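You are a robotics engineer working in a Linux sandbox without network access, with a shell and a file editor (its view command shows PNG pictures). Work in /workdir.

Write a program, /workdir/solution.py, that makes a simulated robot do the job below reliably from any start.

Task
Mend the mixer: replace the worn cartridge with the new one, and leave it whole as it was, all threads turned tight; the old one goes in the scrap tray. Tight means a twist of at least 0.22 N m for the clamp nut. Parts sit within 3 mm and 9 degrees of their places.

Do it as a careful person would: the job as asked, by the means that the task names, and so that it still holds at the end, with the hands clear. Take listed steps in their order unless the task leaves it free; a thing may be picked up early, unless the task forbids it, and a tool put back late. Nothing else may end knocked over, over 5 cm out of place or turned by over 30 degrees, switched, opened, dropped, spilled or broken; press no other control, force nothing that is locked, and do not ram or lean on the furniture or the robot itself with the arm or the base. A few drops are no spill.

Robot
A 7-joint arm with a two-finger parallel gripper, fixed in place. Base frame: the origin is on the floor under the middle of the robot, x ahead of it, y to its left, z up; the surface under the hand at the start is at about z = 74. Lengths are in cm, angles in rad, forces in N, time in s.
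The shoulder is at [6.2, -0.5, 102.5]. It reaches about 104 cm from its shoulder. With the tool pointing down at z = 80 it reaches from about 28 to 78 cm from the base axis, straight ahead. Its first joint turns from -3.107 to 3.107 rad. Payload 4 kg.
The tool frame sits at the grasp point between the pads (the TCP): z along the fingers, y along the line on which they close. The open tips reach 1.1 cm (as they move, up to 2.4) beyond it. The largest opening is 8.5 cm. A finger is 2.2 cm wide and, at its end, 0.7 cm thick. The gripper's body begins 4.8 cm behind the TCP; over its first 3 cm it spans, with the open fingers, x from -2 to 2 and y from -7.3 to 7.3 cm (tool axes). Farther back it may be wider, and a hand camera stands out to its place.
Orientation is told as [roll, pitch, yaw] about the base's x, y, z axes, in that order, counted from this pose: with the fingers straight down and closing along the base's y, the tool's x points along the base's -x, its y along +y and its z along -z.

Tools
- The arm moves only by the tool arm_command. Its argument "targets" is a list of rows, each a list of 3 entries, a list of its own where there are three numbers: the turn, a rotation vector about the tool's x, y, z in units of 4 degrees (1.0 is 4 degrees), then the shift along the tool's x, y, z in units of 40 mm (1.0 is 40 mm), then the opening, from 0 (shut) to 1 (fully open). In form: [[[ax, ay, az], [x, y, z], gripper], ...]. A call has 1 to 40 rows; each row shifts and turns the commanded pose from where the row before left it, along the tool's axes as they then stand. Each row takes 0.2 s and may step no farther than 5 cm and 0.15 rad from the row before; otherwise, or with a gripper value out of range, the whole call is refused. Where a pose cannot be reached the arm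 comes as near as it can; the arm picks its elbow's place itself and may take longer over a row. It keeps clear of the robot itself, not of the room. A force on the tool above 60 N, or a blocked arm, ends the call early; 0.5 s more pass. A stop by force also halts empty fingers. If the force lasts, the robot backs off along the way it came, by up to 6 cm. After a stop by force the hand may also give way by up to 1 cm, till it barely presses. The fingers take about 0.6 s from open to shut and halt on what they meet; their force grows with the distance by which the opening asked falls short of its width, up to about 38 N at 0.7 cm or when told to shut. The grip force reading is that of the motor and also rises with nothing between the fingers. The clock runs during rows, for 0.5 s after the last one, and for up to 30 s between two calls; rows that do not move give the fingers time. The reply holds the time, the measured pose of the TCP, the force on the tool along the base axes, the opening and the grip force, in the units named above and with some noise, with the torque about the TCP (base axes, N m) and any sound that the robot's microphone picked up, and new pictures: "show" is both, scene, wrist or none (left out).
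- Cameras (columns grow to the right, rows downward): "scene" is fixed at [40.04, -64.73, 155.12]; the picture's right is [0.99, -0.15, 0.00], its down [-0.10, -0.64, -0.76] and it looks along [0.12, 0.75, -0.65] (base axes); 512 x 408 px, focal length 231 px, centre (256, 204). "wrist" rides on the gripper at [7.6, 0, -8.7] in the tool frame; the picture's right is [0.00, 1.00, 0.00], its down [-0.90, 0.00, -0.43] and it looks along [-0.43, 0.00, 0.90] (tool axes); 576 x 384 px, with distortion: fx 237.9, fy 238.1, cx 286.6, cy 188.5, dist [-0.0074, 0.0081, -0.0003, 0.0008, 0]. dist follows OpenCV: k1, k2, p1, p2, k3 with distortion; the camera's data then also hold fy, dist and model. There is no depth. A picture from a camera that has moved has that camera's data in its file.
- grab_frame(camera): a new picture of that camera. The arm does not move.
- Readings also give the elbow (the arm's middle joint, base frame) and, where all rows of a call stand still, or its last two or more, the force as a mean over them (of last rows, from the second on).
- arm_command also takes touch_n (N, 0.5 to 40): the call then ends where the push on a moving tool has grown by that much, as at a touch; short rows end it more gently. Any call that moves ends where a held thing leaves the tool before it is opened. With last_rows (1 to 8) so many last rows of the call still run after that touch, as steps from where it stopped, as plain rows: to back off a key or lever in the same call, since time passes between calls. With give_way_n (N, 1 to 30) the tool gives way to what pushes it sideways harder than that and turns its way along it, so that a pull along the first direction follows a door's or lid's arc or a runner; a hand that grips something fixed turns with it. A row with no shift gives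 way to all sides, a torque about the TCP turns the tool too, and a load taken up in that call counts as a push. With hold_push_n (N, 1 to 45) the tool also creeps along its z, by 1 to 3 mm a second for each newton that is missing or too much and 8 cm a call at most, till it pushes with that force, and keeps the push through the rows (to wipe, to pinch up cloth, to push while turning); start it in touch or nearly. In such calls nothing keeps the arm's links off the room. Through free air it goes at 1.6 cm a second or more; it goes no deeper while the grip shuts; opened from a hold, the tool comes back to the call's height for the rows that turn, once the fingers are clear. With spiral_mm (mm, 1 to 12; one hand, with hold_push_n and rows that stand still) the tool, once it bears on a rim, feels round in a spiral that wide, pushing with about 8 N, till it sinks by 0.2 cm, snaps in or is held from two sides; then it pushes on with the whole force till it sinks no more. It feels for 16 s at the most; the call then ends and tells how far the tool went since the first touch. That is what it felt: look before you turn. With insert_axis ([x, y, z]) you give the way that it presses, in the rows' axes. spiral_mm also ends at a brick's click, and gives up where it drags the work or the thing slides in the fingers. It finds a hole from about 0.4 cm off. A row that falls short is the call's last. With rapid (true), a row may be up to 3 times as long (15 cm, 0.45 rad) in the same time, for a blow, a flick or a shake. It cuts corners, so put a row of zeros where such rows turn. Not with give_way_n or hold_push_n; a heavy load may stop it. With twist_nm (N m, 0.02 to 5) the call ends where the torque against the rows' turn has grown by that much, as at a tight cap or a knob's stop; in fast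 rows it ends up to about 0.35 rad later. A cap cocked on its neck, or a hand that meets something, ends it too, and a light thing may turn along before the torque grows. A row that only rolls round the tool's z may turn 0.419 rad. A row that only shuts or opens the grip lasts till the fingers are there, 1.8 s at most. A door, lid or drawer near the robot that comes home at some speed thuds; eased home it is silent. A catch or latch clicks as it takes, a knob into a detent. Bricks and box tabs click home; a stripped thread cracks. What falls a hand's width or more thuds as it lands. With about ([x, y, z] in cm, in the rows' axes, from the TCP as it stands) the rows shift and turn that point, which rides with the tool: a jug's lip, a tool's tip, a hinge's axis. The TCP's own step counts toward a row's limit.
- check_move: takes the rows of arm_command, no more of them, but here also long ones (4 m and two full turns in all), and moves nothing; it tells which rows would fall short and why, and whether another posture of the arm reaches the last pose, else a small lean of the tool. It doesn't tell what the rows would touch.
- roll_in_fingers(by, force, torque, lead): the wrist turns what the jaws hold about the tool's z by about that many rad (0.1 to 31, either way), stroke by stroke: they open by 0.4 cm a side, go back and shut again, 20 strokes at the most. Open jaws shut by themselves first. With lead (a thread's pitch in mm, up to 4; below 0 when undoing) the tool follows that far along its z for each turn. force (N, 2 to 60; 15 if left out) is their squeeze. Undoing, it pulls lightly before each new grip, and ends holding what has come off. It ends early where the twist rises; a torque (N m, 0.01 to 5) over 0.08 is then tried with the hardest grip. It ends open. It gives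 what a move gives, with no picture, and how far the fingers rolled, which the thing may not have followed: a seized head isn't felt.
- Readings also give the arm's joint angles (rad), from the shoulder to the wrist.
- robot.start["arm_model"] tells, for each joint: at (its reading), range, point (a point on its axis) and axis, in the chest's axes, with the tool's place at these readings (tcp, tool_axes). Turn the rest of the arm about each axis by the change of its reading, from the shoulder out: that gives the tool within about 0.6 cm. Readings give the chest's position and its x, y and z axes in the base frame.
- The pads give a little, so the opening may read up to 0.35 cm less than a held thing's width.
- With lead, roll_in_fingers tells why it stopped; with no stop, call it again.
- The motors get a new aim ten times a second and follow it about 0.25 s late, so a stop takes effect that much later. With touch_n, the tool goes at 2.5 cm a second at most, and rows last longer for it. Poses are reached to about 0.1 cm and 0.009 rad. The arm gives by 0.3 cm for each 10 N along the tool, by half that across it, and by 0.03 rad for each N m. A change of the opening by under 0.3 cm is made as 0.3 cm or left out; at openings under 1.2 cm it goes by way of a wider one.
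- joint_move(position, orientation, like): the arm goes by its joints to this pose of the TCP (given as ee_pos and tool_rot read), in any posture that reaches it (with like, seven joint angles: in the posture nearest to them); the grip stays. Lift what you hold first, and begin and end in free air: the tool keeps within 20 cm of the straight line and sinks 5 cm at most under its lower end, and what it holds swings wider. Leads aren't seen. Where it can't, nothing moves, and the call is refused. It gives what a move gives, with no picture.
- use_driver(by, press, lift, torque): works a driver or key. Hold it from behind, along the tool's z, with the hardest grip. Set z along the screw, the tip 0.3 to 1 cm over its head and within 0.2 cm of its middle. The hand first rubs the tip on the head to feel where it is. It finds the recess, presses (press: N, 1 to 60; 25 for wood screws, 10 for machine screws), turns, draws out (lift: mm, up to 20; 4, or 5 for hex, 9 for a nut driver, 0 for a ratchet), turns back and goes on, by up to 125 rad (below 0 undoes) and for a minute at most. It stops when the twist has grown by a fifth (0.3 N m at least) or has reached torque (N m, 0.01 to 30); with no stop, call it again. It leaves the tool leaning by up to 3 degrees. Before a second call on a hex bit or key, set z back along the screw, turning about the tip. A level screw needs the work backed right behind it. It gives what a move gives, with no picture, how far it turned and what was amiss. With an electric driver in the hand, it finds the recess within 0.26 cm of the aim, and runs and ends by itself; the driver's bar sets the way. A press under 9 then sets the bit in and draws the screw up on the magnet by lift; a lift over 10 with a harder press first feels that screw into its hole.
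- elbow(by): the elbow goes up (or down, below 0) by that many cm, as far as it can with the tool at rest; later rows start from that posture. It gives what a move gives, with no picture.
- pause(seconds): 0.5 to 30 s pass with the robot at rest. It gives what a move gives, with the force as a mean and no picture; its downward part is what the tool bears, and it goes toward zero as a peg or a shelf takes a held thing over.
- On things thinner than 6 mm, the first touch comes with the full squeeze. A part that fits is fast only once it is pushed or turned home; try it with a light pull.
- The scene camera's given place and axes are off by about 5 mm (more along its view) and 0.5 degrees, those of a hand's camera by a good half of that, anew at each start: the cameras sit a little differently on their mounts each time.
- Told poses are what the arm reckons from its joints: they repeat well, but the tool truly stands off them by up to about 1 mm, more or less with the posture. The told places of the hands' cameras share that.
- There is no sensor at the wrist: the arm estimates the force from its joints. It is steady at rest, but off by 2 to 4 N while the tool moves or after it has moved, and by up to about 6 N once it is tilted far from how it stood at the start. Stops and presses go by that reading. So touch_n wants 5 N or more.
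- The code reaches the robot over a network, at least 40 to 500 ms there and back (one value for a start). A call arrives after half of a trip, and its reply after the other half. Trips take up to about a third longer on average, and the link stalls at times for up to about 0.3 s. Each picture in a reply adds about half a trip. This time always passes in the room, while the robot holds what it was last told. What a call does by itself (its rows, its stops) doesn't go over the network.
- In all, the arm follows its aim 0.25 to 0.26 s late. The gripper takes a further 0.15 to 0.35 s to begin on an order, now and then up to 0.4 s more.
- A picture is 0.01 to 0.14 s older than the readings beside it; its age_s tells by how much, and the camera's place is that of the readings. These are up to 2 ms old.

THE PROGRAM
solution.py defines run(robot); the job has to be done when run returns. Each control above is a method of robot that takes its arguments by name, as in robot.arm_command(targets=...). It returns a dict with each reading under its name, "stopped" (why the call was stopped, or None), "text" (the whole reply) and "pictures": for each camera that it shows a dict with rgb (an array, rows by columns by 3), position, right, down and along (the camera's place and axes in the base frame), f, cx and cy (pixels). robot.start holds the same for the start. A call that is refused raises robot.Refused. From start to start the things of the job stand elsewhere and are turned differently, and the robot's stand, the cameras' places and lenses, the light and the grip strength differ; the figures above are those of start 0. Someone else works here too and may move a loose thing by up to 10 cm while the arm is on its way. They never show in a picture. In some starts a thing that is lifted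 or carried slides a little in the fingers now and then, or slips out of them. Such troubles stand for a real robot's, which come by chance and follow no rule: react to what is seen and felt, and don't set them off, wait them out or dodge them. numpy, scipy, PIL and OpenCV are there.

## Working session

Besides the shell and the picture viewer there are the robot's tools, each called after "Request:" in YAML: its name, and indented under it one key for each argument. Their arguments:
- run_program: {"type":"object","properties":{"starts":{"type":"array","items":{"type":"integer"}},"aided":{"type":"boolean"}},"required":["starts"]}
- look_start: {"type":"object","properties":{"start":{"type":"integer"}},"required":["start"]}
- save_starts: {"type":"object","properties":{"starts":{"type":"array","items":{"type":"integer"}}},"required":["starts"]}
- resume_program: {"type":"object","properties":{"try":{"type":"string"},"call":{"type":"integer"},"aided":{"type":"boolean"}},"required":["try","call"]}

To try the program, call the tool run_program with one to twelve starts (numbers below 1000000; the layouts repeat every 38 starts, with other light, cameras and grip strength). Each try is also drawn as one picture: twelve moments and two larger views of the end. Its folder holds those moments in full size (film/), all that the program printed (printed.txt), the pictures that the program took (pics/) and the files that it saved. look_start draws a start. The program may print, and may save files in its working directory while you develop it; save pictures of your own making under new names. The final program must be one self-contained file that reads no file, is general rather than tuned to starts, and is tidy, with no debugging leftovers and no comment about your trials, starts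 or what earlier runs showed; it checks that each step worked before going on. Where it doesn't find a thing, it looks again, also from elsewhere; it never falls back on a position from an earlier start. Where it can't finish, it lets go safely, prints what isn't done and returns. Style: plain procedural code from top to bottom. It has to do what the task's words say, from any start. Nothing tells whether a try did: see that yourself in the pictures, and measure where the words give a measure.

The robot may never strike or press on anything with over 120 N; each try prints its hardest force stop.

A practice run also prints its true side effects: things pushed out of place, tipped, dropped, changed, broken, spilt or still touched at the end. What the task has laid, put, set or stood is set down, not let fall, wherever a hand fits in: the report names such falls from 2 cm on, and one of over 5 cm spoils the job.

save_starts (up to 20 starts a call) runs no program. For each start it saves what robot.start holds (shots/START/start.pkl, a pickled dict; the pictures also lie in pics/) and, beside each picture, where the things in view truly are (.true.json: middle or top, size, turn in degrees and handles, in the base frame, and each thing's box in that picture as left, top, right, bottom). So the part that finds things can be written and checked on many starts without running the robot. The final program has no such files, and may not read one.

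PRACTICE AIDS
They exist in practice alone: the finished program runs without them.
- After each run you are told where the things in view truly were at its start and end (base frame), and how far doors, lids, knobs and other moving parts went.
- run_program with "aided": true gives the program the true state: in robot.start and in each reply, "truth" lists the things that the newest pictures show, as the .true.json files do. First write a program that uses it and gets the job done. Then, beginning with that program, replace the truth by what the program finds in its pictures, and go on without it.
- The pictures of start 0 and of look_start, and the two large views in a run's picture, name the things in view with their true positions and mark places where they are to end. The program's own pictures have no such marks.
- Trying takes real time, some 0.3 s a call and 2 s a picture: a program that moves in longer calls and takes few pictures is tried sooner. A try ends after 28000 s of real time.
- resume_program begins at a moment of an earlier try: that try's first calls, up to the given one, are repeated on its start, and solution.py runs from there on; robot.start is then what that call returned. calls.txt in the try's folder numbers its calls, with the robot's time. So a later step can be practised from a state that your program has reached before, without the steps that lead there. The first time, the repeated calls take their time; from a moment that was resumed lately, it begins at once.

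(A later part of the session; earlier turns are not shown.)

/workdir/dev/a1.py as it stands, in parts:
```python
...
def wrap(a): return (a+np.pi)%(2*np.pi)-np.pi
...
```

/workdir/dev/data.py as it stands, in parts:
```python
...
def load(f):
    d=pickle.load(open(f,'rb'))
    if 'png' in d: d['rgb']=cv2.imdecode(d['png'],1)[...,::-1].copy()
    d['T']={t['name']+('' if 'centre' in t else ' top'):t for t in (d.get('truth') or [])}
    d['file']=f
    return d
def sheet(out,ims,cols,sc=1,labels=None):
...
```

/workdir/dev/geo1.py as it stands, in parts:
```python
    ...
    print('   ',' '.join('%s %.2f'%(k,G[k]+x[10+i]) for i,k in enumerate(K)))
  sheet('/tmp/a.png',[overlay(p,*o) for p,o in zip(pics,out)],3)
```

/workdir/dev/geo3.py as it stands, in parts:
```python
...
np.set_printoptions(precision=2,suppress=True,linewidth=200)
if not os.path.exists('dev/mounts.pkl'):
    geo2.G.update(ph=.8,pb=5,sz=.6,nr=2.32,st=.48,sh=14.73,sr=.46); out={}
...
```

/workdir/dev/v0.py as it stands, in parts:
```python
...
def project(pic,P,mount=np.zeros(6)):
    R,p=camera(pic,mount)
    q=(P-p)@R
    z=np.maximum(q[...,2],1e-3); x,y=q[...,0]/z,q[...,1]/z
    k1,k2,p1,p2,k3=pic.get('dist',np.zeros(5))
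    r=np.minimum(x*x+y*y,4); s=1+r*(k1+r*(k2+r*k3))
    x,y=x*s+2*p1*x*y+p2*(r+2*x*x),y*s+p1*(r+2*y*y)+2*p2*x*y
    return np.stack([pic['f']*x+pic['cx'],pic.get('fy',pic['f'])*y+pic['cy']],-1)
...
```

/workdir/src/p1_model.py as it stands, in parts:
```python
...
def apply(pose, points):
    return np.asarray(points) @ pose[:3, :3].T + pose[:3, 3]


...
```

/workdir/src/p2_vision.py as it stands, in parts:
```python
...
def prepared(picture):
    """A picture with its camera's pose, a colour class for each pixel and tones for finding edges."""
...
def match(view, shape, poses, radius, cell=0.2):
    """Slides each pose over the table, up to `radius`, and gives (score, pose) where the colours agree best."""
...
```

```bash
cd /workdir && cat src/p2_vision.py && cat dev/off.py dev/data.py
```

```text
# ---------------------------------------------------------------- pictures

def prepared(picture):
    """A picture with its camera's pose, a colour class for each pixel and tones for finding edges."""
    rgb = picture['rgb'].astype(np.float32)
    smooth = cv2.GaussianBlur(rgb, (0, 0), 0.7)
    red, green, blue = np.moveaxis(smooth, 2, 0)
    greenish = (green > 1.02 * red) & (green > 1.08 * blue) & (green > 50)
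    level = np.log(smooth / (np.median(smooth[greenish], axis=0) if greenish.any() else 100) + 0.04)
    redness, blueness = level[..., 0] - level[..., 1], level[..., 2] - level[..., 1]
    nearest = np.argmin([1.7 * (redness - r) ** 2 + (blueness - b) ** 2 for _, r, b in HUES], axis=0)
    colours = np.uint8([hue[0] for hue in HUES])[nearest]
    colours[(colours == SLATE) & (level[..., 1] > 0)] = PALE
    colours[228:] = UNSEEN              # the fingers fill the lower part of the hand camera's view
    pose = np.eye(4)
    pose[:3] = np.column_stack([picture[key] for key in ('right', 'down', 'along', 'position')])
    tones = rgb @ np.float32([[0.35, 1.5, 0], [0.45, -1.5, -1], [0.2, 0, 1]])
    return dict(picture, pose=pose, colours=colours, tones=tones)


def eye_of(view):
    return (view['pose'] @ state.mount)[:3, 3]


def project(view, points):
    """Pixels of points in the base frame."""
    seen = apply(inv(view['pose'] @ state.mount), points)
    x, y = np.moveaxis(seen[..., :2] / np.maximum(seen[..., 2:], 0.01), -1, 0)
    k1, k2, p1, p2, k3 = view.get('dist', np.zeros(5))
    r2 = np.minimum(x * x + y * y, 4)
    swell = 1 + r2 * (k1 + r2 * (k2 + r2 * k3))
    x, y = (x * swell + 2 * p1 * x * y + p2 * (r2 + 2 * x * x),
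            y * swell + 2 * p2 * x * y + p1 * (r2 + 2 * y * y))
    return np.stack([view['f'] * x + view['cx'], view.get('fy', view['f']) * y + view['cy']], axis=-1)


def sample(image, pixels, outside=0, how=cv2.INTER_NEAREST):
    pixels = np.clip(pixels, -9, 9999).astype(np.float32)
    return cv2.remap(image, pixels, None, how, borderValue=outside)


def table_grid(centre, half, cell):
    steps = np.arange(-round(half / cell), round(half / cell) + 1) * cell
    x, y = np.meshgrid(centre[0] + steps, centre[1] + steps)
    return np.dstack([x, y, TABLE + 0 * x])


def fill(image, pixels, value):
    """Fills the convex hull of some pixels and gives the hull's corners by their numbers."""
    hull = cv2.convexHull(pixels.astype(np.float32), returnPoints=False)[:, 0]
    cv2.fillConvexPoly(image, np.round(np.clip(pixels[hull], -9999, 9999) * 16).astype(np.int32), value, shift=4)
    return hull


def far_to_near(shape, pose, eye):
    """The pieces in the order of painting. A round hole shows from both ends of the part."""
    eye = apply(inv(pose), eye)
    end_on = abs(unit(eye)[2]) > 0.85
    return sorted(shape, key=lambda piece: 0 if end_on and piece[0] == HOLE and len(piece[1]) > 4
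                  else -norm(piece[1].mean(axis=0) - eye))


def match(view, shape, poses, radius, cell=0.2):
    """Slides each pose over the table, up to `radius`, and gives (score, pose) where the colours agree best."""
    eye, corners = eye_of(view), corners_of(shape)

    def shadow(points):
        return (eye + (points - eye) * (eye[2] - TABLE) / (eye[2] - points[:, 2:]))[:, :2]

    shadows = shadow(np.vstack([apply(pose, corners) for pose in poses]))
    centre = (shadows.min(axis=0) + shadows.max(axis=0)) / 2
    half, reach = round((abs(shadows - centre).max() + 1.5) / cell), round(radius / cell)
    plan = sample(view['colours'], project(view, table_grid(centre, (half + reach) * cell, cell)), UNSEEN)
    best = -1, poses[0]
    for pose in poses:
        pieces = far_to_near(shape, pose, eye)
        label = np.zeros((2 * half + 1, 2 * half + 1), np.uint8)
        for number, (_, points) in enumerate(pieces, 1):
            fill(label, (shadow(apply(pose, points)) - centre) / cell + half, number)
        gap = cv2.distanceTransform(np.uint8(label == 0), cv2.DIST_L2, 3) * cell
        areas = [(GREEN, (gap > 0.2) & (gap < 1.2))]
        areas += [(colour, label == number) for number, (colour, _) in enumerate(pieces, 1) if colour < HOLE]
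        stamps = {}
        for colour, area in areas:
            stamps[colour] = stamps.get(colour, 0) + np.float32(area / np.sqrt(max(area.sum(), 1)))
        scores = np.prod([cv2.matchTemplate(np.float32(plan == colour), stamp, cv2.TM_CCORR) / max(stamp.sum(), 1e-6)
                          for colour, stamp in stamps.items()], axis=0)
        _, score, _, spot = cv2.minMaxLoc(cv2.GaussianBlur(scores, (0, 0), 0.7))
        if score > best[0]:
            nearer = (eye[2] - apply(pose, corners)[:, 2].mean()) / (eye[2] - TABLE)
            best = score, shifted(pose, [*(np.subtract(spot, reach) * cell * nearer), 0])
    return best


def outline(view, shape, pose):
    """Points on the edges that a shape shows in a view (in its own frame), and their normals in the picture."""
    pieces = far_to_near(shape, pose, eye_of(view))
    label = np.zeros(view['colours'].shape, np.uint8)
    found = []
    for number, (_, corners) in enumerate(pieces, 1):
        pixels = project(view, apply(pose, corners))
        hull = fill(label, pixels, number)
        hull = np.append(hull, hull[0])
        length = np.append(0, np.cumsum(norm(np.diff(pixels[hull], axis=0), axis=1)))
        along = np.arange(0, min(length[-1], 1500), 1.5)
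        points = np.column_stack([np.interp(along, length, values) for values in corners[hull].T])
        side = np.diff(pixels[hull], axis=0)[np.searchsorted(length, along, 'right') - 1]
        found.append((points, side[:, ::-1] * [1, -1] / norm(side, axis=1, keepdims=True), number + 0 * along))
    points, normals, own = (np.concatenate(values) for values in zip(*found))
    own, pixels = own.astype(int), project(view, apply(pose, points))
    inside, outside = (sample(label, (pixels + step * normals)[None], 255)[0] for step in (-1.5, 1.5))
    colours = np.full(256, GREEN)
    colours[1:len(pieces) + 1] = [colour for colour, _ in pieces]
    shown = (inside == own) & (outside < own) & (colours[outside] != colours[own]) & (colours[own] != OTHER)
    return points[shown], normals[shown]


def edge_slopes(view, pixels, normals):
    """How sharply the picture changes across edge points."""
    ahead, behind = (sample(view['tones'], pixels + step * normals[:, None], 0, cv2.INTER_CUBIC) for step in (1, -1))
    return norm(ahead - behind, axis=2)


def nearest_edges(view, pixels, normals, reach, slide):
    """For points of an outline, the nearest edge in the picture and a weight for its clearness.

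    With `slide`, the outline as a whole is first slid by up to so many pixels to where it fits best.
    """
    if slide:
        shifts = np.mgrid[-slide:slide + 1, -slide:slide + 1].reshape(2, -1).T
        fits = np.minimum(edge_slopes(view, pixels[:, None] + shifts, normals), 50).sum(axis=0)
        pixels = pixels + shifts[fits.argmax()]
    steps = np.arange(-reach - 0.25, reach + 0.3, 0.25)
    slopes = edge_slopes(view, pixels[:, None] + normals[:, None] * steps[:, None], normals)
    before, here, after, steps = slopes[:, :-2], slopes[:, 1:-1], slopes[:, 2:], steps[1:-1]
    merit = np.where((here >= before) & (here > after), np.sqrt(here) * np.exp(-0.5 * (steps / reach) ** 2), 0)
    peak = np.arange(len(pixels)), merit.argmax(axis=1)
    bend = np.maximum(2 * here[peak] - before[peak] - after[peak], 1e-3)
    offsets = steps[peak[1]] + np.clip(0.125 * (after[peak] - before[peak]) / bend, -0.2, 0.2)
    return pixels + offsets[:, None] * normals, np.clip((here[peak] - 4) / 20, 0, 1) * (merit[peak] > 0)


def fit(views, shape, pose, spread, slide=0, calibrate=False):
    """Moves a shape till its outline lies on the edges in the views; gives the share that does, and the pose.

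    `spread` is how far the pose may be off: turns about and shifts along the base's x, y and z.
    With `calibrate`, the camera's error on its mount is fitted too and kept.
    """
    spread = np.append(spread, [0.004] * 3 + [0.3] * 3 if calibrate else [])

    def posed(guess):
        change = guess * spread
        if calibrate:
            state.mount = rigid(change[6:9], change[9:])
        return rigid(change[:3], pose[:3, 3] + change[3:6]) @ shifted(pose, -pose[:3, 3])

    def misses(guess):
        moved = posed(guess)
        return np.concatenate([((project(view, apply(moved, points)) - edges) * normals).sum(axis=1)
                               for view, points, normals, edges, _ in found])

    guess = np.zeros(len(spread))
    for reach in (3.5, 2.5, 2, 1.5, 1.5):
        moved, found = posed(guess), []
        for view in views:
            points, normals = outline(view, shape, moved)
            if len(points):
                pixels = project(view, apply(moved, points))
                found.append((view, points, normals, *nearest_edges(view, pixels, normals, reach, slide)))
        if not found:
            return 0, pose
        miss, clearness = misses(guess), np.concatenate([entry[-1] for entry in found])
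        slopes = np.column_stack([misses(guess + 1e-3 * step) - miss for step in np.eye(len(guess))]) / 1e-3
        step, weights, slide = 0 * guess, clearness / 4, 0
        for _ in range(8):
            step = -np.linalg.solve(slopes.T @ (slopes * weights[:, None]) + np.eye(len(guess)),
                                    slopes.T @ (weights * miss) + guess)
            weights = clearness / 4 / (1 + ((miss + slopes @ step) / (0.35 * reach)) ** 2) ** 2
        guess = guess + step
    return np.mean(clearness * (abs(misses(guess)) < 1)), posed(guess)


ON_TABLE = (1e-4, 1e-4, 0.1, 0.5, 0.5, 1e-3)


def ways_to_lie(shape, way, place):
    """Poses of a part that lies in one way at a place, for every heading that looks different."""
    return [resting(shape, way.up, place, yaw) for yaw in turns(1 if way.spins == 12 else 36)]


def identify(views, part, place):
    """How a part lies that is near a place in the views: (merit, way, pose)."""
    results = []
    for way in part.rests:
        _, pose = match(views[0], part.shape, ways_to_lie(part.shape, way, place), 7, 0.15)
        pose = match(views[0], part.shape, [pose], 1, 0.1)[1]
        share, pose = fit(views, part.shape, pose, ON_TABLE)
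        colour = max(match(view, part.shape, [pose], 0.1, 0.1)[0] for view in views)
        results.append((share * np.sqrt(max(colour, 0)), way, pose))
        log('   way', np.round(way.up, 1), round(share, 2), round(colour, 2), np.round(pose[:2, 3], 2))  #DEV
    return max(results, key=lambda result: result[0])


import sys,time,json; sys.path.insert(0,'dev')
from data import *
np.set_printoptions(precision=2,suppress=True,linewidth=200)
LOG=[]
def log(*a): LOG.append(' '.join(map(str,a)))
exec(open('src/p1_model.py').read()+open('src/p2_vision.py').read())
state.mount=np.eye(4)
TN={'lever':'mixer lever'}
def ov(view,shape,pose,n=250,pad=12):
    pts,nr=outline(view,shape,pose); uv=project(view,apply(pose,pts))
    al=project(view,apply(pose,corners_of(shape))); c=(al.min(0)+al.max(0))/2; h=(al.max(0)-al.min(0)).max()/2+pad; sc=n/2/h
    a=cv2.warpAffine(view['rgb'],np.float32([[sc,0,n/2-sc*c[0]],[0,sc,n/2-sc*c[1]]]),(n,n),flags=cv2.INTER_CUBIC)
    for p in np.round((uv-c)*sc+n/2).astype(int):
        if 0<=p.min() and p.max()<n: a[p[1],p[0]]=(0,255,255)
    return a
def truth_mixer(s):
    T={t['name']:t for c in('scene','wrist') for t in json.load(open(f'shots/{s%38}/pics/000_{c}.true.json'))['things'] if 'centre' in t}
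    m=T['trim dome']; return rigid(np.radians(m['yaw']+90)*UP,[*m['centre'][:2],74]),T
import pickle,glob,cv2,numpy as np
def load(f):
    d=pickle.load(open(f,'rb'))
    if 'png' in d: d['rgb']=cv2.imdecode(d['png'],1)[...,::-1].copy()
    d['T']={t['name']+('' if 'centre' in t else ' top'):t for t in (d.get('truth') or [])}
    d['file']=f
    return d
def sheet(out,ims,cols,sc=1,labels=None):
    o=[]
    for i,a in enumerate(ims):
        a=cv2.resize(np.ascontiguousarray(a[...,::-1] if a.ndim==3 else np.dstack([a]*3)),None,fx=sc,fy=sc,interpolation=cv2.INTER_CUBIC if sc>1 else cv2.INTER_AREA)
        if labels: cv2.putText(a,labels[i],(4,14),0,0.45,(0,255,255),1)
        o.append(a)
    while len(o)%cols: o.append(np.zeros_like(o[0]))
    cv2.imwrite(out,np.vstack([np.hstack(o[i:i+cols]) for i in range(0,len(o),cols)]))
```

```bash
cd /workdir && cat dev/m1.py dev/a1.py
```

```text
import numpy as np, cv2, pickle
from types import SimpleNamespace
from scipy.spatial.transform import Rotation as Rot
DOWN=np.diag([-1.,1.,-1.]); UP=np.array([0,0,1.]); T=74.0
S=SimpleNamespace()
def log(*a):
    with open('log.txt','a') as f: print(*a,file=f)
def note(r,tag=''):
    S.r=r
    extra=[l for l in r['text'].split('\n') if not l.startswith(('joints allow','stopped','mean f')) and l.split(':')[0] not in ('time_s','ee_pos','tool_rot','wrist_force','wrist_torque','width','grasp_force','joint angles','elbow','chest position','chest axes')]
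    log(tag,'t',r['time_s'],'p',r['ee_pos'],r['tool_rot'],'F',r['wrist_force'],'w',r['width'],r['grasp_force'],'j',np.round(r['joint angles'],1),(r['stopped'] or '')[:90],extra or '')
    return r
def wrap(a): return (a+np.pi)%(2*np.pi)-np.pi
def axes(e): return Rot.from_euler('xyz',e).as_matrix()@DOWN
def u(a): return np.array([np.cos(a),np.sin(a),0])
def at(p,z): return np.array([p[0],p[1],T+z])
def here(): return np.array(S.r['ee_pos'])
def unwound(yaw,p,j7=0):
    mid=np.arctan2(p[1],p[0]-6)+np.pi+j7
    return mid+wrap(yaw-mid)
def move(p=None,yaw=None,pitch=0,roll=0,width=None,step=3.0,tag='move',**kw):
    if width is not None: S.g=min(1,width/8.5)
    p0=here(); e0=np.array(S.r['tool_rot']); e0[2]=unwound(e0[2],p0,S.r['joint angles'][6])
    p=p0 if p is None else np.array(p,float)
    e=np.array([roll,pitch,e0[2] if yaw is None else unwound(yaw,p)])
    n=int(max(1,np.ceil(np.linalg.norm(p-p0)/step),np.ceil(np.linalg.norm(e-e0)/0.14)))
    rows=[]
    for i in range(n):
        A,B=axes(e0+(e-e0)*i/n),axes(e0+(e-e0)*(i+1)/n)
        rows.append([list(np.degrees(Rot.from_matrix(A.T@B).as_rotvec())/4),list(A.T@(p-p0)/n/4),S.g])
    while rows:
        r=note(S.robot.arm_command(targets=rows[:40],**kw),tag); rows=rows[40:]
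        if r['stopped'] or 'out of reach' in r['text']: break
    log('      err',np.round(here()-p,2),np.round(wrap(np.array(r['tool_rot'])-e),3))
    return r
def fine(p,yaw,**kw):
    for i in range(4):
        move(p,yaw,**kw)
        if np.linalg.norm((here()-p)[:2])<0.04: break
def grip(w):
    S.g=min(1,w/8.5)
    return note(S.robot.arm_command(targets=[[[0,0,0],[0,0,0],S.g]]*2),'grip')
def snap(name,camera='wrist'):
    r=S.robot.grab_frame(camera=camera)
    d=dict(r['pictures'][camera]); d['truth']=r.get('truth')
    for k in ('ee_pos','tool_rot','width','time_s'): d[k]=S.r[k]
    S.n+=1
    d['png']=cv2.imencode('.png',d.pop('rgb')[...,::-1])[1]
    pickle.dump(d,open(f"{S.n:03d}_{name.replace(' ','')}.pkl",'wb'))
    for t in r['truth']: S.true[t['name']+('' if 'centre' in t else ' top')]=t
def axis_of(t):
    a=np.radians(t['yaw']+90); c=np.array(t['centre'])
    if 'cartridge' in t['name']: c=c-0.15*u(a)
    if 'lever' in t['name']: c=c+2.7*u(a)
    return c,a
def inreach(p,z,margin=1.0):
    d=p[:2]-(6,0); r=np.sqrt((73.5-margin)**2-(T+z+31-102.5)**2)
    return at((6,0)+d*min(1,r/np.linalg.norm(d)),z)
PART={'mixer lever':(4.0,2.8,12.85),'trim dome':(5.5,2.6,9.5),'limit ring':(3.4,2.55,11.3),'clamp nut':(4.75,2.5,9.6),'worn cartridge':(1.0,7.85,7.0),'new cartridge':(1.0,7.85,7.0)}
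import numpy as np, cv2, pickle
from scipy.spatial.transform import Rotation as Rot
R0=np.diag([-1.,1.,-1.]); Z=np.array([0,0,1.]); T=74.0
class S: pass
class Lost(Exception): pass
def wrap(a): return (a+np.pi)%(2*np.pi)-np.pi
def ori(e): return Rot.from_euler('xyz',e).as_matrix()@R0
def unwrap(yaw,p,j7=0):
    mid=np.arctan2(p[1],p[0]-6)+np.pi+j7
    return mid+wrap(yaw-mid)
def sync():
    S.p=np.array(S.r['ee_pos']); e=np.array(S.r['tool_rot']); e[2]=unwrap(e[2],S.p,S.r['joint angles'][6]); S.e=e
def note(r,tag=''):
    S.r=r
    extra=[l for l in r['text'].split('\n') if not l.startswith(('joints allow','stopped','mean f')) and l.split(':')[0] not in ('time_s','ee_pos','tool_rot','wrist_force','wrist_torque','width','grasp_force','joint angles','elbow','chest position','chest axes')]
    print(tag,'t',r['time_s'],'p',r['ee_pos'],r['tool_rot'],'F',r['wrist_force'],'T',r['wrist_torque'],'w',r['width'],r['grasp_force'],'j',np.round(r['joint angles'],1)[[0,2,6]],(r['stopped'] or '')[:90],extra or '')
    return r
def move(p=None,yaw=None,g=None,pitch=0,roll=0,step=3.0,tag='move',**kw):
    if g is not None: S.g=g
    p=S.p if p is None else np.array(p,float)
    e=np.array([roll,pitch,S.e[2] if yaw is None else unwrap(yaw,p)])
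    n=int(max(1,np.ceil(np.linalg.norm(p-S.p)/step),np.ceil(np.linalg.norm(e-S.e)/0.14)))
    rows=[]
    for i in range(n):
        A,B=ori(S.e+(e-S.e)*i/n),ori(S.e+(e-S.e)*(i+1)/n)
        rows.append([list(np.degrees(Rot.from_matrix(A.T@B).as_rotvec())/4),list(A.T@(p-S.p)/n/4),S.g])
    S.p,S.e=p,e
    while rows:
        r=note(S.robot.arm_command(targets=rows[:40],**kw),tag); rows=rows[40:]
        if 'out of reach' in r['text'] and tag!='calib': sync(); raise Lost('reach')
        if r['stopped']:
            sync()
            if 'force' not in r['stopped'] and tag!='off': raise Lost(r['stopped'])
            break
    if np.linalg.norm(np.array(r['ee_pos'])-S.p)>0.2 and abs(r['wrist_force'][2])<5: sync()
    return r
def fine(p,yaw=None,**kw):
    move(p,yaw,**kw)
    for i in range(3):
        if np.linalg.norm((np.array(S.r['ee_pos'])-p)[:2])<0.05: break
        S.p=np.array(S.r['ee_pos']); move(p,yaw,tag=' fix')
def grip(w):
    S.g=w/8.5
    return note(S.robot.arm_command(targets=[[[0,0,0],[0,0,0],S.g]]*2),'grip')
def snap(name):
    r=S.robot.grab_frame(camera='wrist')
    d=dict(r['pictures']['wrist']); d['truth']=r.get('truth')
    for k in ('ee_pos','tool_rot','width','time_s'): d[k]=S.r[k]
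    S.n+=1
    d['png']=cv2.imencode('.png',d.pop('rgb')[...,::-1])[1]
    pickle.dump(d,open(f'{S.n:03d}_{name}.pkl','wb'))
    for t in r['truth']: S.true[t['name']+('' if 'centre' in t else ' top')]=t
    return {t['name']:t for t in r['truth'] if 'centre' in t}
def show(name,tag):
    t=snap(tag+'_'+name.replace(' ','')).get(name)
    if t:
        Rt=ori(S.r['tool_rot']); print('   TRUE',tag,name,t['centre'],'yaw',t['yaw'],'tilt',t['tilt'],'in hand',np.round(Rt.T@(np.array(t['centre'])-S.r['ee_pos']),2))
    else: print('   TRUE',tag,name,'not seen')
    return t
def u(a): return np.array([np.cos(a),np.sin(a),0])
def at(p,z): return np.array([p[0],p[1],T+z])
def axis_of(t):
    a=np.radians(t['yaw']+90); c=np.array(t['centre'])
    if 'cartridge' in t['name']: c=c-0.15*u(a)
    if 'lever' in t['name']: c=c+2.7*u(a)
    return c,a
# name: width, grip height over its foot, foot when mounted
PART={'mixer lever':(4.0,2.8,12.85),'trim dome':(5.5,2.6,9.5),'limit ring':(3.4,2.55,11.3),'clamp nut':(4.75,2.5,9.6),'worn cartridge':(1.0,7.85,7.0),'new cartridge':(1.0,7.85,7.0)}
def carry_off(name,spot,floor=0):
    w,h,foot=PART[name]
    show(name,'gripped')
    move(at(S.M,(16 if 'cart' not in name else 12.5)+h),step=0.6,tag='lift'); sync()
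    show(name,'lifted')
    move(at(spot,S.p[2]-T),S.psi)
    show(name,'carried')
    move(at(spot,floor+h+2))
    show(name,'low')
    move(at(spot,floor+h-0.6),step=0.3,touch_n=6,tag='touch')
    grip(w+2.4)
    show(name,'released')
    move(at(spot,20)); sync()
def pick(name):
    w,h,foot=PART[name]
    c,a=axis_of(S.true[name]); yaw=S.psi
    for k in range(3):
        move(at(c+7.6*u(S.psi),20),S.psi,g=1)
        t=show(name,'nadir')
        c,a=axis_of(t or S.true[name])
        if 'cart' in name: yaw=S.psi+wrap(4*(a-S.psi))/4
        if 'lever' in name: yaw=a+np.pi
        move(at(c,20),yaw,g=(w+2.4)/8.5)
        fine(at(c,h+5))
        t=show(name,'pre')
        if t and np.linalg.norm((axis_of(t)[0]-c)[:2])<0.3: break
        print('MOVED',name); move(at(c,20))
    if t['tilt']>5: raise Lost('tipped')
    move(at(c,h),step=0.5,touch_n=8)
    grip(0)
    show(name,'picked')
    if abs(S.r['width']-w)>0.4: raise Lost('missed')
    top=(16 if 'cart' not in name else 12.5)+h
    move(at(c,top))
    show(name,'raised')
    turn=S.psi if 'cart' not in name else yaw+S.th-a
    move(at(S.M,top),turn)
    t=show(name,'over')
    off=axis_of(t)[0]-S.r['ee_pos']; off[2]=0
    fine(at(S.M-off,top-0.5))
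    return S.M-off
def press(force,depth):
    return note(S.robot.arm_command(targets=[[[0,0,0],[0,0,0],S.g]]*depth,hold_push_n=force),'press')
def job(robot):
    st=robot.start
    for t in st['truth']: S.true[t['name']+('' if 'centre' in t else ' top')]=t
    S.M,S.th=axis_of(S.true['trim dome']); S.psi=S.th+np.pi; M,th,psi=S.M,S.th,S.psi
    p=at(M-4*u(th),36); az=np.arctan2(p[1],p[0]-6)
    note(robot.joint_move(position=list(p),orientation=[0,0,wrap(psi)],like=[az,0.5,0,1.2,0,1.4,0]),'joint'); sync()
    snap('survey')
    for dy,z,back,pitch,roll in [(0,22,3,0,0),(1.7,22,3,0,0),(0,22,6,0.35,0),(-1.7,22,3,0,0),(0,23,3,0,0.35),(0,23,3,0,-0.35)]:
        move(at(M+back*u(psi+dy),z),psi+dy,pitch=pitch,roll=roll,tag='calib'); sync(); snap('calib')
    obst=[(axis_of(S.true['new cartridge'])[0],8),(np.array(S.true['scrap tray top']['top']),14),(M,12),(M-9*u(th),9)]
    spots={}
    for name in ('mixer lever','trim dome','limit ring','clamp nut'):
        best=None
        for a in np.arange(-22,0,1.):
            for b in np.arange(-25,26,1.):
                q=M+a*u(th)+b*u(th+np.pi/2)
                qs=[q,q-6*u(th)] if 'lever' in name else [q]
                if not 42<np.hypot(*q[:2])<75 or any(np.hypot(*(x-o)[:2])<r for o,r in obst for x in qs): continue
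                if best is None or np.hypot(a,b)<best[0]: best=(np.hypot(a,b),q,qs)
        spots[name]=best[1]; obst+=[(x,8.5) for x in best[2]]
    for name in ('mixer lever','trim dome','limit ring','clamp nut','worn cartridge'):
        w,h,foot=PART[name]
        move(at(M+7.6*u(th+np.pi),22),psi,g=1); show(name,'top')
        move(at(M,21),psi,g=min(1,(w+2.4)/8.5))
        fine(at(M,foot+h+3)); show(name,'above')
        move(at(M,foot+h),step=0.5,touch_n=8)
        if 'nut' in name:
            for k in range(4):
                r=note(robot.roll_in_fingers(by=-30,force=30,lead=-2),'roll'); sync(); show(name,'roll')
                if r['width']<5.2: break
            S.g=0
            move(S.p+4*Z,step=0.6)
        else:
            grip(0)
            for k in range(12):
                if name not in ('trim dome','worn cartridge'): break
                r=move(S.p+0.2*Z,tag='pull')
                if k>1 and r['wrist_force'][2]>-4: break
        if 'cart' in name:
            carry_off(name,np.array(S.true['scrap tray top']['top']),0.4)
            print('   TRUE tray',S.true['scrap tray top'])
        else: carry_off(name,spots[name])
    move(at(M+7.6*u(th+np.pi),20),psi,g=1); snap('empty')
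    for name in ('new cartridge','clamp nut','limit ring','trim dome','mixer lever'):
        w,h,foot=PART[name]
        q=pick(name)
        move(at(q,foot+h-1),step=0.25,touch_n=6,tag='touch')
        show(name,'touch')
        if 'cart' in name:
            press(35,15)
        if 'dome' in name:
            press(20,8)
        show(name,'pressed')
        if 'nut' in name:
            for k in range(5):
                r=note(robot.roll_in_fingers(by=30,force=30,lead=2,torque=0.35),'roll'); sync(); show(name,'roll')
                if r['stopped']: break
            S.g=7/8.5
        else: grip(w+2.4)
        sync(); move(S.p+5*Z); sync()
        show(name,'let')
        if 'dome' in name:
            move(at(M,18),psi,g=2.8/8.5)
            move(at(M,14),step=0.25,touch_n=6,tag='touch'); press(40,8); sync(); move(S.p+3*Z,tag='off'); move(S.p+3*Z,tag='off'); sync(); show(name,'pushed')
        move(at(M,22),psi)
    move(at(M+7.6*u(th+np.pi),22),psi,g=1); show('mixer lever','end')
def run(robot):
    S.robot=robot; S.r=robot.start; S.g=1; S.n=0; S.true={}; sync()
    try: job(robot)
    except Lost as e:
        print('LOST',e)
        robot.pause(seconds=2); snap('lost')
        move(at(S.p,30),g=1); snap('lost2'); print(S.true)
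```

```bash
cd /workdir && ls runs/015_start0 | head -80; ls shots/0 shots/0/pics; du -sh runs shots; ls runs/014_start1 | wc -l; cat dev/d1.py
```

```text
001_survey.pkl
002_survey.pkl
003_calib.pkl
004_calib.pkl
005_calib.pkl
006_calib.pkl
007_calib.pkl
008_calib.pkl
009_top_mixerlever.pkl
010_gripped_mixerlever.pkl
011_held_mixerlever.pkl
012_after_mixerlever.pkl
013_drop_scene_mixerlever.pkl
014_drop_nadir_mixerlever.pkl
015_drop_side_mixerlever.pkl
016_drop_low_mixerlever.pkl
017_drop_lownadir_mixerlever.pkl
018_top_trimdome.pkl
019_gripped_trimdome.pkl
020_held_trimdome.pkl
021_after_trimdome.pkl
022_drop_scene_trimdome.pkl
023_drop_nadir_trimdome.pkl
024_drop_side_trimdome.pkl
025_drop_low_trimdome.pkl
026_drop_lownadir_trimdome.pkl
027_ringcal.pkl
028_ringcal.pkl
029_ringcal.pkl
030_ringcal.pkl
031_ringcal.pkl
032_ringcal.pkl
033_ringcal.pkl
034_ringcal.pkl
035_ringcal.pkl
036_top_limitring.pkl
037_gripped_limitring.pkl
038_held_limitring.pkl
039_after_limitring.pkl
040_drop_scene_limitring.pkl
041_drop_nadir_limitring.pkl
042_drop_side_limitring.pkl
043_drop_low_limitring.pkl
044_drop_lownadir_limitring.pkl
045_top_clampnut.pkl
046_held_clampnut.pkl
047_after_clampnut.pkl
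048_drop_scene_clampnut.pkl
049_drop_nadir_clampnut.pkl
050_drop_side_clampnut.pkl
051_drop_low_clampnut.pkl
052_drop_lownadir_clampnut.pkl
053_top_worncartridge.pkl
054_gripped_worncartridge.pkl
055_held_worncartridge.pkl
056_after_worncartridge.pkl
057_drop_scene_worncartridge.pkl
058_drop_nadir_worncartridge.pkl
059_drop_side_worncartridge.pkl
060_drop_low_worncartridge.pkl
061_drop_lownadir_worncartridge.pkl
062_empty.pkl
063_empty.pkl
064_empty.pkl
065_empty.pkl
066_stand_scene_newcartridge.pkl
067_stand_nadir_newcartridge.pkl
068_stand_side_newcartridge.pkl
069_stand_low_newcartridge.pkl
070_stand_lownadir_newcartridge.pkl
071_all.pkl
calls.txt
film.png
log.txt
printed.txt
solution.py
shots/0:
pics
start.pkl

shots/0/pics:
000_scene.json
000_scene.png
000_scene.true.json
000_wrist.json
000_wrist.png
000_wrist.true.json
550M	runs
68M	shots
55
def views(name,tag):
    snap(tag+'_scene_'+name,'scene')
    c=np.array(S.true[name]['centre'])
    move(inreach(c+7.6*u(S.psi),20),S.psi,width=8.5); snap(tag+'_nadir_'+name)
    t=S.true[name]; c=np.array(t['centre']); print(tag,name,t['centre'],t['yaw'],t['tilt'])
    move(inreach(c,20),S.psi+1.5); snap(tag+'_side_'+name)
    if np.hypot(*(c-S.M)[:2])>16:
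        move(inreach(c,12),S.psi-1.5); snap(tag+'_low_'+name)
        move(inreach(c+7.6*u(S.psi),12),S.psi); snap(tag+'_lownadir_'+name)
        move(at(here(),20),S.psi)
def run(robot):
    S.robot=robot; S.r=robot.start; S.g=1; S.n=0; S.true={}
    for t in robot.start['truth']: S.true[t['name']+('' if 'centre' in t else ' top')]=t
    S.M,S.th=axis_of(S.true['trim dome']); S.psi=S.th+np.pi; M,th,psi=S.M,S.th,S.psi
    left=u(th+np.pi/2)
    p=inreach(M-8*u(th),34,3); az=np.arctan2(p[1],p[0]-6)
    note(robot.joint_move(position=list(p),orientation=[0,0.3,wrap(psi)],like=[az,0.5,0,1.2,0,1.4,0]),'joint')
    snap('survey')
    move(inreach(M,32),psi); snap('survey')
    for dy,z,back in [(0,22,7.6),(1.6,22,7.6),(1.6,20,0),(0,20,0),(-1.6,20,0),(-1.6,22,7.6)]:
        move(at(M+back*u(psi+dy),z),psi+dy); snap('calib')
    spots={'mixer lever':M+20*left-1*u(th),'trim dome':M+19*left-16*u(th),'limit ring':M+30*left-8*u(th),'clamp nut':M+32*left-19*u(th),'worn cartridge':M+43*left-14*u(th)}
    for name in ('mixer lever','trim dome','limit ring','clamp nut','worn cartridge'):
        w,h,foot=PART[name]
        if 'ring' in name:
            for dy,z,back in [(0,18,7.6),(0,17,0),(1.6,17,0),(1.6,18,7.6),(2.7,17,0),(0,20,0),(-1.6,17,0),(-1.6,18,7.6),(-2.7,17,0)]:
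                move(at(M+back*u(psi+dy),z),psi+dy); snap('ringcal')
        move(at(M+7.6*u(psi),20),psi,width=8.5); snap('top_'+name)
        move(at(M,20),psi,width=w+2.4)
        fine(at(M,foot+h+2),psi)
        move(at(M,foot+h),psi,step=0.5,touch_n=8)
        if 'nut' in name:
            for k in range(4):
                r=note(robot.roll_in_fingers(by=-30,force=30,lead=-2),'roll')
                if r['width']<5.2: break
            S.g=0
            move(here()+4*UP,step=0.6)
        else:
            grip(0); snap('gripped_'+name)
            if name in('trim dome','worn cartridge'): move(here()+3*UP,step=0.2,tag='pull')
        move(at(M,(15.6 if 'cart' not in name else 11.5)+h),step=0.6,tag='lift')
        move(inreach(spots[name],here()[2]-T),psi)
        snap('held_'+name)
        rng=np.random.default_rng(int(abs(robot.start['ee_pos'][1])*100)+len(name))
        move(here()-rng.uniform(0,8)*UP,psi,pitch=rng.uniform(0,0.5),roll=rng.uniform(-0.15,0.15))
        grip(w+2); robot.pause(seconds=3)
        move(at(here(),20),psi,width=8.5); snap('after_'+name)
        views(name,'drop')
    for dy,z,back in [(0,18,7.6),(0,17,0),(1.6,17,0),(-1.6,17,0)]:
        move(at(M+back*u(psi+dy),z),psi+dy); snap('empty')
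    move(at(here(),20),psi)
    views('new cartridge','stand')
    move(inreach(M+20*left-8*u(th),30),psi); snap('all')
```

View /workdir/start0/pics/000_scene.png

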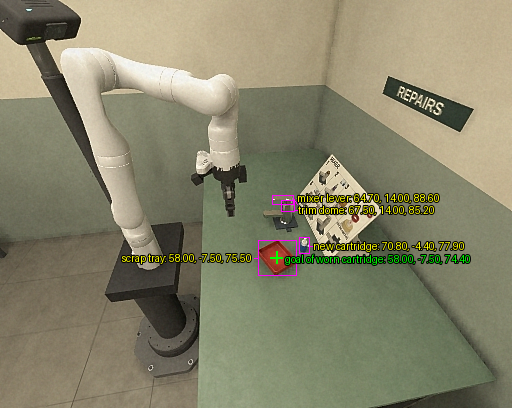

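View /workdir/start0/pics/000_wrist.png

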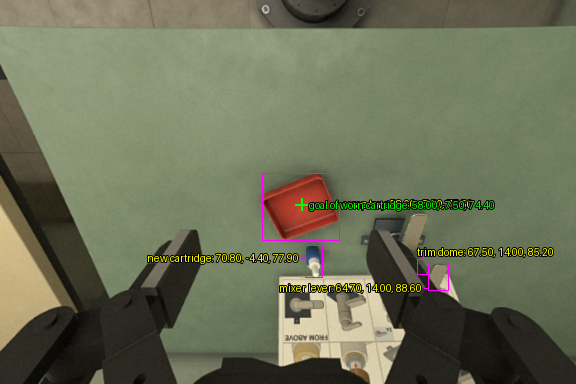

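```bash
cd /workdir && cat > /tmp/t1.py <<'E'
exec(open('dev/off.py').read())
for s in range(38):
    st=pickle.load(open(f'shots/{s}/start.pkl','rb'))
    M,T=truth_mixer(s)
    A={t['name']:t for c in('scene','wrist') for t in json.load(open(f'shots/{s}/pics/000_{c}.true.json'))['things']}
    tr=[t for c in('scene','wrist') for t in json.load(open(f'shots/{s}/pics/000_{c}.true.json'))['things'] if t['name']=='scrap tray']
    tp=tr[0].get('top') or tr[0].get('centre')
    def pol(p): return f'{np.degrees(np.arctan2(p[1],p[0]-6.2)):5.0f} {np.hypot(p[1],p[0]-6.2):3.0f}'
    loc=lambda p: apply(inv(M),p)[:2].round(0)
    print(s,'th',round(np.degrees(np.arctan2(M[1,0],M[0,0]))),'mixer',pol(M[:3,3]),'tray',pol(tp),loc(tp),'new',pol(T['new cartridge']['centre']),loc(T['new cartridge']['centre']),'hand',pol(st['ee_pos']),st['ee_pos'][2],st['tool_rot'][2],'cam',np.round(st['pictures']['scene']['position']))
print(st.keys()); print(st['pictures']['scene'].keys(), st['pictures']['wrist'].keys())
E
python /tmp/t1.py
```

```text
0 th 0 mixer    13  63 tray    -8  52 [-10. -22.] new    -4  65 [  3. -18.] hand   -17  36 109.98 0.0 cam [ 40. -65. 155.]
1 th 0 mixer     8  62 tray   -20  63 [ -2. -30.] new    -4  54 [ -7. -13.] hand    33  32 118.65 0.003 cam [ 40. -65. 139.]
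2 th 0 mixer     8  62 tray   -20  63 [ -2. -30.] new   -11  57 [ -5. -20.] hand   -24  40 108.29 0.0 cam [  5.  65. 139.]
3 th 0 mixer     9  57 tray   -21  58 [ -2. -30.] new     3  46 [-11.  -6.] hand    -1  31 117.64 0.0 cam [ 40. -64. 155.]
4 th 0 mixer     4  56 tray   -11  64 [  7. -16.] new   -23  52 [ -8. -25.] hand    16  38 109.1 0.0 cam [ 40. -65. 155.]
5 th 0 mixer    19  59 tray     0  46 [-10. -19.] new     3  58 [  2. -16.] hand    55  34 117.89 0.0 cam [ 40. -65. 139.]
6 th 0 mixer     4  56 tray   -26  60 [ -2. -30.] new   -13  57 [ -1. -17.] hand    25  40 117.11 0.001 cam [ 40. -65. 139.]
7 th 0 mixer     3  66 tray   -22  69 [ -2. -30.] new    -5  53 [-14.  -8.] hand   -16  32 119.03 0.0 cam [ 40. -65. 139.]
8 th 0 mixer    16  69 tray     9  56 [-11. -10.] new     2  69 [  3. -16.] hand    59  34 115.93 0.0 cam [ 40. -65. 155.]
9 th 0 mixer     4  56 tray   -26  60 [ -2. -30.] new   -10  63 [  5. -14.] hand     7  31 117.65 0.0 cam [ 40. -65. 139.]
10 th 0 mixer     3  66 tray   -16  58 [-11. -20.] new    12  69 [ 1. 10.] hand   -37  41 111.45 0.004 cam [  5.  65. 155.]
11 th 0 mixer    14  58 tray     3  63 [  7. -11.] new     2  40 [-16. -13.] hand    26  40 108.06 0.002 cam [ 22. -65. 139.]
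12 th 0 mixer    -1  66 tray   -26  71 [ -2. -30.] new   -12  58 [ -9. -11.] hand    15  32 114.55 0.0 cam [ 22.  50. 139.]
13 th 0 mixer    -1  56 tray   -19  62 [  2. -19.] new    -9  48 [-9. -6.] hand     2  31 115.13 0.002 cam [ 40.  65. 139.]
14 th 0 mixer     4  56 tray   -26  60 [ -2. -30.] new    -8  60 [  3. -12.] hand   -53  42 109.69 0.0 cam [ 40. -65. 139.]
15 th 0 mixer     4  61 tray   -13  51 [-12. -15.] new   -16  67 [  3. -23.] hand     8  40 109.45 0.0 cam [  5. -50. 139.]
16 th 0 mixer    17  64 tray   -11  60 [ -2. -30.] new    16  49 [-14.  -6.] hand     6  31 116.51 0.0 cam [ 40. -65. 139.]
17 th 0 mixer     4  61 tray   -24  65 [ -2. -30.] new   -15  64 [  1. -20.] hand     4  40 110.44 0.002 cam [ 40. -65. 139.]
18 th 0 mixer     4  56 tray   -26  60 [ -2. -30.] new    -8  59 [  2. -12.] hand    22  32 119.04 0.0 cam [ 40. -65. 139.]
19 th 0 mixer     4  61 tray   -24  65 [ -2. -30.] new    -8  61 [ -0. -12.] hand     7  39 110.44 -0.002 cam [  5. -65. 139.]
20 th -90 mixer   -77  59 tray   -92  63 [  6. -15.] new   -87  49 [ -9. -10.] hand   -74  35 115.29 0.0 cam [ 22.  50. 139.]
21 th 0 mixer     4  56 tray   -15  57 [ -2. -19.] new    -4  71 [14. -8.] hand    41  33 117.92 -0.001 cam [ 40. -65. 155.]
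22 th 0 mixer    16  69 tray   -10  65 [ -2. -30.] new    13  57 [-11.  -7.] hand    35  41 116.68 -0.004 cam [ 40. -65. 155.]
23 th 0 mixer     8  67 tray   -13  57 [-11. -22.] new    -1  66 [ -1. -10.] hand    28  40 118.19 0.002 cam [ 40. -65. 139.]
24 th 0 mixer    -1  61 tray   -28  67 [ -2. -30.] new   -17  58 [ -6. -16.] hand   -13  40 109.41 0.0 cam [ 40.  50. 155.]
25 th -45 mixer   -59  65 tray   -74  62 [ -8. -14.] new   -48  64 [ 1. 12.] hand   -97  38 117.38 0.0 cam [ 40. -65. 155.]
26 th 0 mixer     8  67 tray   -13  69 [  1. -25.] new     5  57 [-9. -4.] hand   -13  32 117.09 0.0 cam [ 40. -65. 139.]
27 th 0 mixer    14  58 tray   -16  57 [ -2. -30.] new     1  55 [ -2. -13.] hand   -42  40 118.63 0.0 cam [ 40. -65. 155.]
28 th 0 mixer     4  61 tray   -24  65 [ -2. -30.] new    -6  51 [-10. -10.] hand   -12  32 115.31 0.0 cam [ 40. -65. 139.]
29 th 0 mixer    -1  61 tray   -22  54 [-11. -19.] new   -12  46 [-16.  -8.] hand   -47  33 118.8 0.0 cam [ 40. -65. 139.]
30 th 0 mixer     4  56 tray   -15  64 [  5. -20.] new   -21  38 [-21. -17.] hand    11  32 117.75 -0.002 cam [ 40. -65. 139.]
31 th 0 mixer    14  58 tray   -16  57 [ -2. -30.] new     9  43 [-14.  -7.] hand    -2  31 117.31 0.0 cam [ 22. -65. 139.]
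32 th 0 mixer    -1  56 tray   -30  63 [ -2. -30.] new   -19  59 [ -1. -19.] hand   -32  38 116.99 0.0 cam [  5. -65. 139.]
33 th 0 mixer     4  61 tray   -12  67 [  4. -18.] new     7  71 [9. 4.] hand   -26  39 112.88 0.004 cam [ 40. -65. 139.]
34 th 0 mixer     8  67 tray   -18  68 [ -2. -30.] new    -8  66 [ -1. -19.] hand     9  39 109.06 0.0 cam [ 40. -65. 139.]
35 th 0 mixer    -1  66 tray   -22  63 [ -8. -22.] new    -8  73 [ 6. -9.] hand   -60  34 117.31 0.002 cam [  5. -65. 139.]
36 th 0 mixer     9  57 tray   -18  49 [ -9. -24.] new    -2  43 [-13. -11.] hand    44  41 117.05 0.0 cam [ 40. -65. 139.]
37 th 0 mixer     4  61 tray   -24  65 [ -2. -30.] new    -9  67 [  5. -14.] hand     9  32 113.3 -0.002 cam [  5. -50. 139.]
dict_keys(['stopped', 'text', 'time_s', 'ee_pos', 'tool_rot', 'wrist_force', 'wrist_torque', 'width', 'grasp_force', 'joint angles', 'elbow', 'chest position', 'chest axes', 'pictures', 'arm_model'])
dict_keys(['position', 'right', 'down', 'along', 'f', 'cx', 'cy', 'age_s', 'rgb']) dict_keys(['position', 'right', 'down', 'along', 'f', 'cx', 'cy', 'fy', 'dist', 'model', 'age_s', 'rgb'])
```

```bash
cd /workdir && cat > /tmp/t2.py <<'E'
exec(open('dev/off.py').read())
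import re,os
def tool(d):
    P=np.eye(4); P[:3,:3]=Rotation.from_euler('xyz',d['tool_rot']).as_matrix()@np.diag([-1,1,-1]); P[:3,3]=d['ee_pos']; return P
for r in sorted(glob.glob('runs/01[34]_*')):
    last={}
    for f in sorted(glob.glob(r+'/*.pkl')):
        m=re.match(r'\d+_(\w+?)_(\w+)\.pkl',os.path.basename(f))
        if not m or m[1] not in('gripped','lifted','carried','low','picked','raised','over','touch'): continue
        d=pickle.load(open(f,'rb'))
        t=[t for t in d['truth'] if t['name'].replace(' ','')==m[2] and 'centre' in t]
        if not t: continue
        t=t[0]; v=np.append(apply(inv(tool(d)),t['centre']),[t['tilt'],wrap(np.radians(t['yaw'])-d['tool_rot'][2])*57.3])
        if m[1] in('gripped','picked'): last[m[2]]=v; continue
        if m[2] in last:
            dv=v-last[m[2]]; dv[4]=(dv[4]+180)%360-180
            if abs(dv[:3]).max()>0.09 or abs(dv[3])>1.5: print(r[5:],m[1],m[2],dv,d['width'])
        last[m[2]]=v
print(t)
E
python /tmp/t2.py
```

```text
013_start0 low limitring [-0.1   0.09 -0.02  0.    0.06] 3.39
013_start0 lifted worncartridge [-0.03  0.    0.15  0.    0.  ] 1.01
013_start20 low trimdome [-0.01 -0.01 -0.13  0.    0.  ] 5.49
013_start20 lifted worncartridge [-0.12 -0.04 -0.21  0.    0.  ] 1.41
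014_start1 carried mixerlever [-0.03 -0.08 -0.1   0.    0.06] 3.99
014_start1 low clampnut [-0.03  0.03 -0.09  0.    0.76] 4.8
014_start10 lifted mixerlever [ 0.02  0.02 -0.11  0.    0.  ] 4.0
014_start10 carried mixerlever [-0.02 -0.04  0.14  0.    0.  ] 4.0
014_start10 low mixerlever [-0.05  0.01  0.13  3.   -1.  ] 4.0
014_start10 carried trimdome [-0.05 -0.03  0.09  1.    0.47] 5.48
014_start10 low worncartridge [-0.02 -0.13 -0.    0.    0.  ] 1.0
014_start10 touch newcartridge [-0.05 -0.01 -0.14  0.    0.  ] 1.0
014_start10 raised limitring [ 0.12 -0.03  0.02  0.    0.  ] 3.4
014_start10 over mixerlever [-0.05 -0.03  0.1   0.   -0.46] 4.0
014_start10 touch mixerlever [-0.04  0.04 -0.15  0.    0.  ] 4.0
014_start2 lifted trimdome [0.06 0.02 0.1  0.   0.  ] 5.47
014_start2 over clampnut [ 0.08 -0.07 -0.11  0.    0.  ] 4.8
014_start2 touch clampnut [-0.08  0.    0.15  1.    0.  ] 4.8
014_start2 over mixerlever [-0.04  0.02 -0.1   0.   -0.06] 4.01
014_start21 low trimdome [-0.   -0.13  0.01  0.    0.11] 5.49
014_start21 low limitring [ 0.09  0.09 -0.03  0.    0.01] 3.39
014_start21 carried clampnut [0.12 0.09 0.02 0.   0.16] 4.79
014_start21 low clampnut [ 0.01 -0.12 -0.08  0.   -0.06] 4.79
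014_start21 lifted worncartridge [ 0.01 -0.1  -0.28  0.    0.  ] 1.01
014_start21 carried worncartridge [-0.05  0.2   0.02  0.    0.  ] 1.01
014_start25 lifted trimdome [-0.03  0.04 -0.03  3.   -1.  ] 5.48
014_start25 lifted worncartridge [-0.05  0.    0.11  0.    0.  ] 0.99
014_start25 carried worncartridge [ 0.05  0.05 -0.21  0.   -0.06] 0.99
014_start25 low worncartridge [-0.01 -0.15  0.12  0.    0.  ] 0.99
014_start25 over trimdome [-0.01 -0.04  0.12  0.    0.  ] 5.48
014_start25 raised mixerlever [-0.02  0.1   0.19  4.    3.  ] 3.99
014_start3 carried mixerlever [-0.04  0.03 -0.11  0.   -0.11] 4.01
014_start3 carried trimdome [-0.01  0.1  -0.04  1.    0.53] 5.47
014_start3 low trimdome [-0.   -0.14  0.05  0.    0.  ] 5.47
014_start3 low limitring [-0.11  0.08 -0.05  0.    0.  ] 3.4
014_start3 low worncartridge [-0.03 -0.04  0.09  0.    0.11] 0.99
014_start35 carried worncartridge [-0.    0.1  -0.02  0.   -0.11] 0.99
014_start4 lifted trimdome [-0.09 -0.11  0.02  0.    0.  ] 5.49
014_start4 carried trimdome [ 0.09  0.1  -0.03  0.    0.  ] 5.49
014_start4 touch newcartridge [-0.02  0.11 -0.07  0.    0.  ] 1.01
014_start4 over mixerlever [-0.12 -0.01  0.05  0.   -0.11] 3.99
014_start5 lifted trimdome [ 0.03  0.02 -0.36  1.    0.  ] 5.48
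014_start5 carried limitring [-0.03  0.   -0.1   0.   -0.64] 3.4
014_start5 carried clampnut [ 0.07 -0.1  -0.05  0.    0.19] 4.79
014_start5 carried worncartridge [ 0.12  0.05 -0.04  0.    0.  ] 0.99
014_start5 low worncartridge [-0.09 -0.02  0.04  0.    0.  ] 0.99
014_start5 over newcartridge [ 0.06  0.08 -0.09  0.   -0.12] 0.99
014_start5 over clampnut [ 0.01  0.1  -0.03  0.    0.07] 4.79
014_start5 over trimdome [0.04 0.01 0.09 0.   0.  ] 5.48
014_start5 touch mixerlever [ 0.09  0.   -0.06  0.    0.  ] 3.99
014_start6 low clampnut [-0.08  0.1   0.03  0.   -0.17] 4.8
014_start6 carried worncartridge [-0.    0.01 -0.09  0.   -0.11] 0.99
014_start6 low worncartridge [-0.06 -0.01  0.1   0.    0.  ] 0.99
014_start6 over newcartridge [-0.02 -0.13  0.09  0.   -0.09] 0.99
014_start6 touch newcartridge [ 0.    0.11 -0.06  0.    0.11] 0.99
014_start6 over trimdome [-0.11  0.07  0.12  0.    0.  ] 5.47
014_start7 carried trimdome [-0.01 -0.04 -0.09  0.    4.47] 5.47
014_start7 low trimdome [-0.11 -0.03  0.11  0.    0.11] 5.47
014_start7 carried limitring [-0.01 -0.2  -0.02  1.    0.41] 3.39
014_start7 low limitring [-0.04  0.15  0.06  0.   -0.07] 3.39
014_start7 low clampnut [-0.12 -0.06 -0.01  0.    6.83] 4.77
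014_start7 carried worncartridge [-0.12 -0.07 -0.08  0.   -0.11] 0.99
014_start7 over clampnut [-0.02 -0.11  0.01  0.    0.06] 4.77
{'name': 'mixer lever', 'centre': [61.9, 12.8, 75.8], 'size': [4.0, 9.4, 3.5], 'yaw': -91.0, 'tilt': 0, 'foot_top_z': [74.0, 77.6]}
```

```bash
cd /workdir && cat > /tmp/t3.py <<'E'
exec(open('dev/off.py').read())
MO=pickle.load(open('dev/mounts.pkl','rb'))
print(MO.keys())
import re,os
ims=[];labs=[]
for name in ('clamp nut','trim dome'):
  for s in (0,2,3,8,14,25):
    for tag in ('nadir','side'):
        f=glob.glob(f'runs/015_start{s}/*drop_{tag}_{name.replace(" ","")}.pkl')
        if not f: continue
        d=load(f[0]); t=d['T'].get(name)
        if not t: continue
        v=prepared(d); c=project(v,np.array([t['centre']]))[0]; n=200; sc=2.2
        ims.append(cv2.warpAffine(v['rgb'],np.float32([[sc,0,n/2-sc*c[0]],[0,sc,n/2-sc*c[1]]]),(n,n),flags=cv2.INTER_CUBIC)); labs.append(f"{s} {tag} tilt {t['tilt']}")
sheet('/tmp/a.png',ims,6,1,labs)
E
rm -f /tmp/a.png; python /tmp/t3.py
```

```text
dict_keys([0, 2, 3, 6, 8, 11, 12, 13, 14, 20, 25])
```

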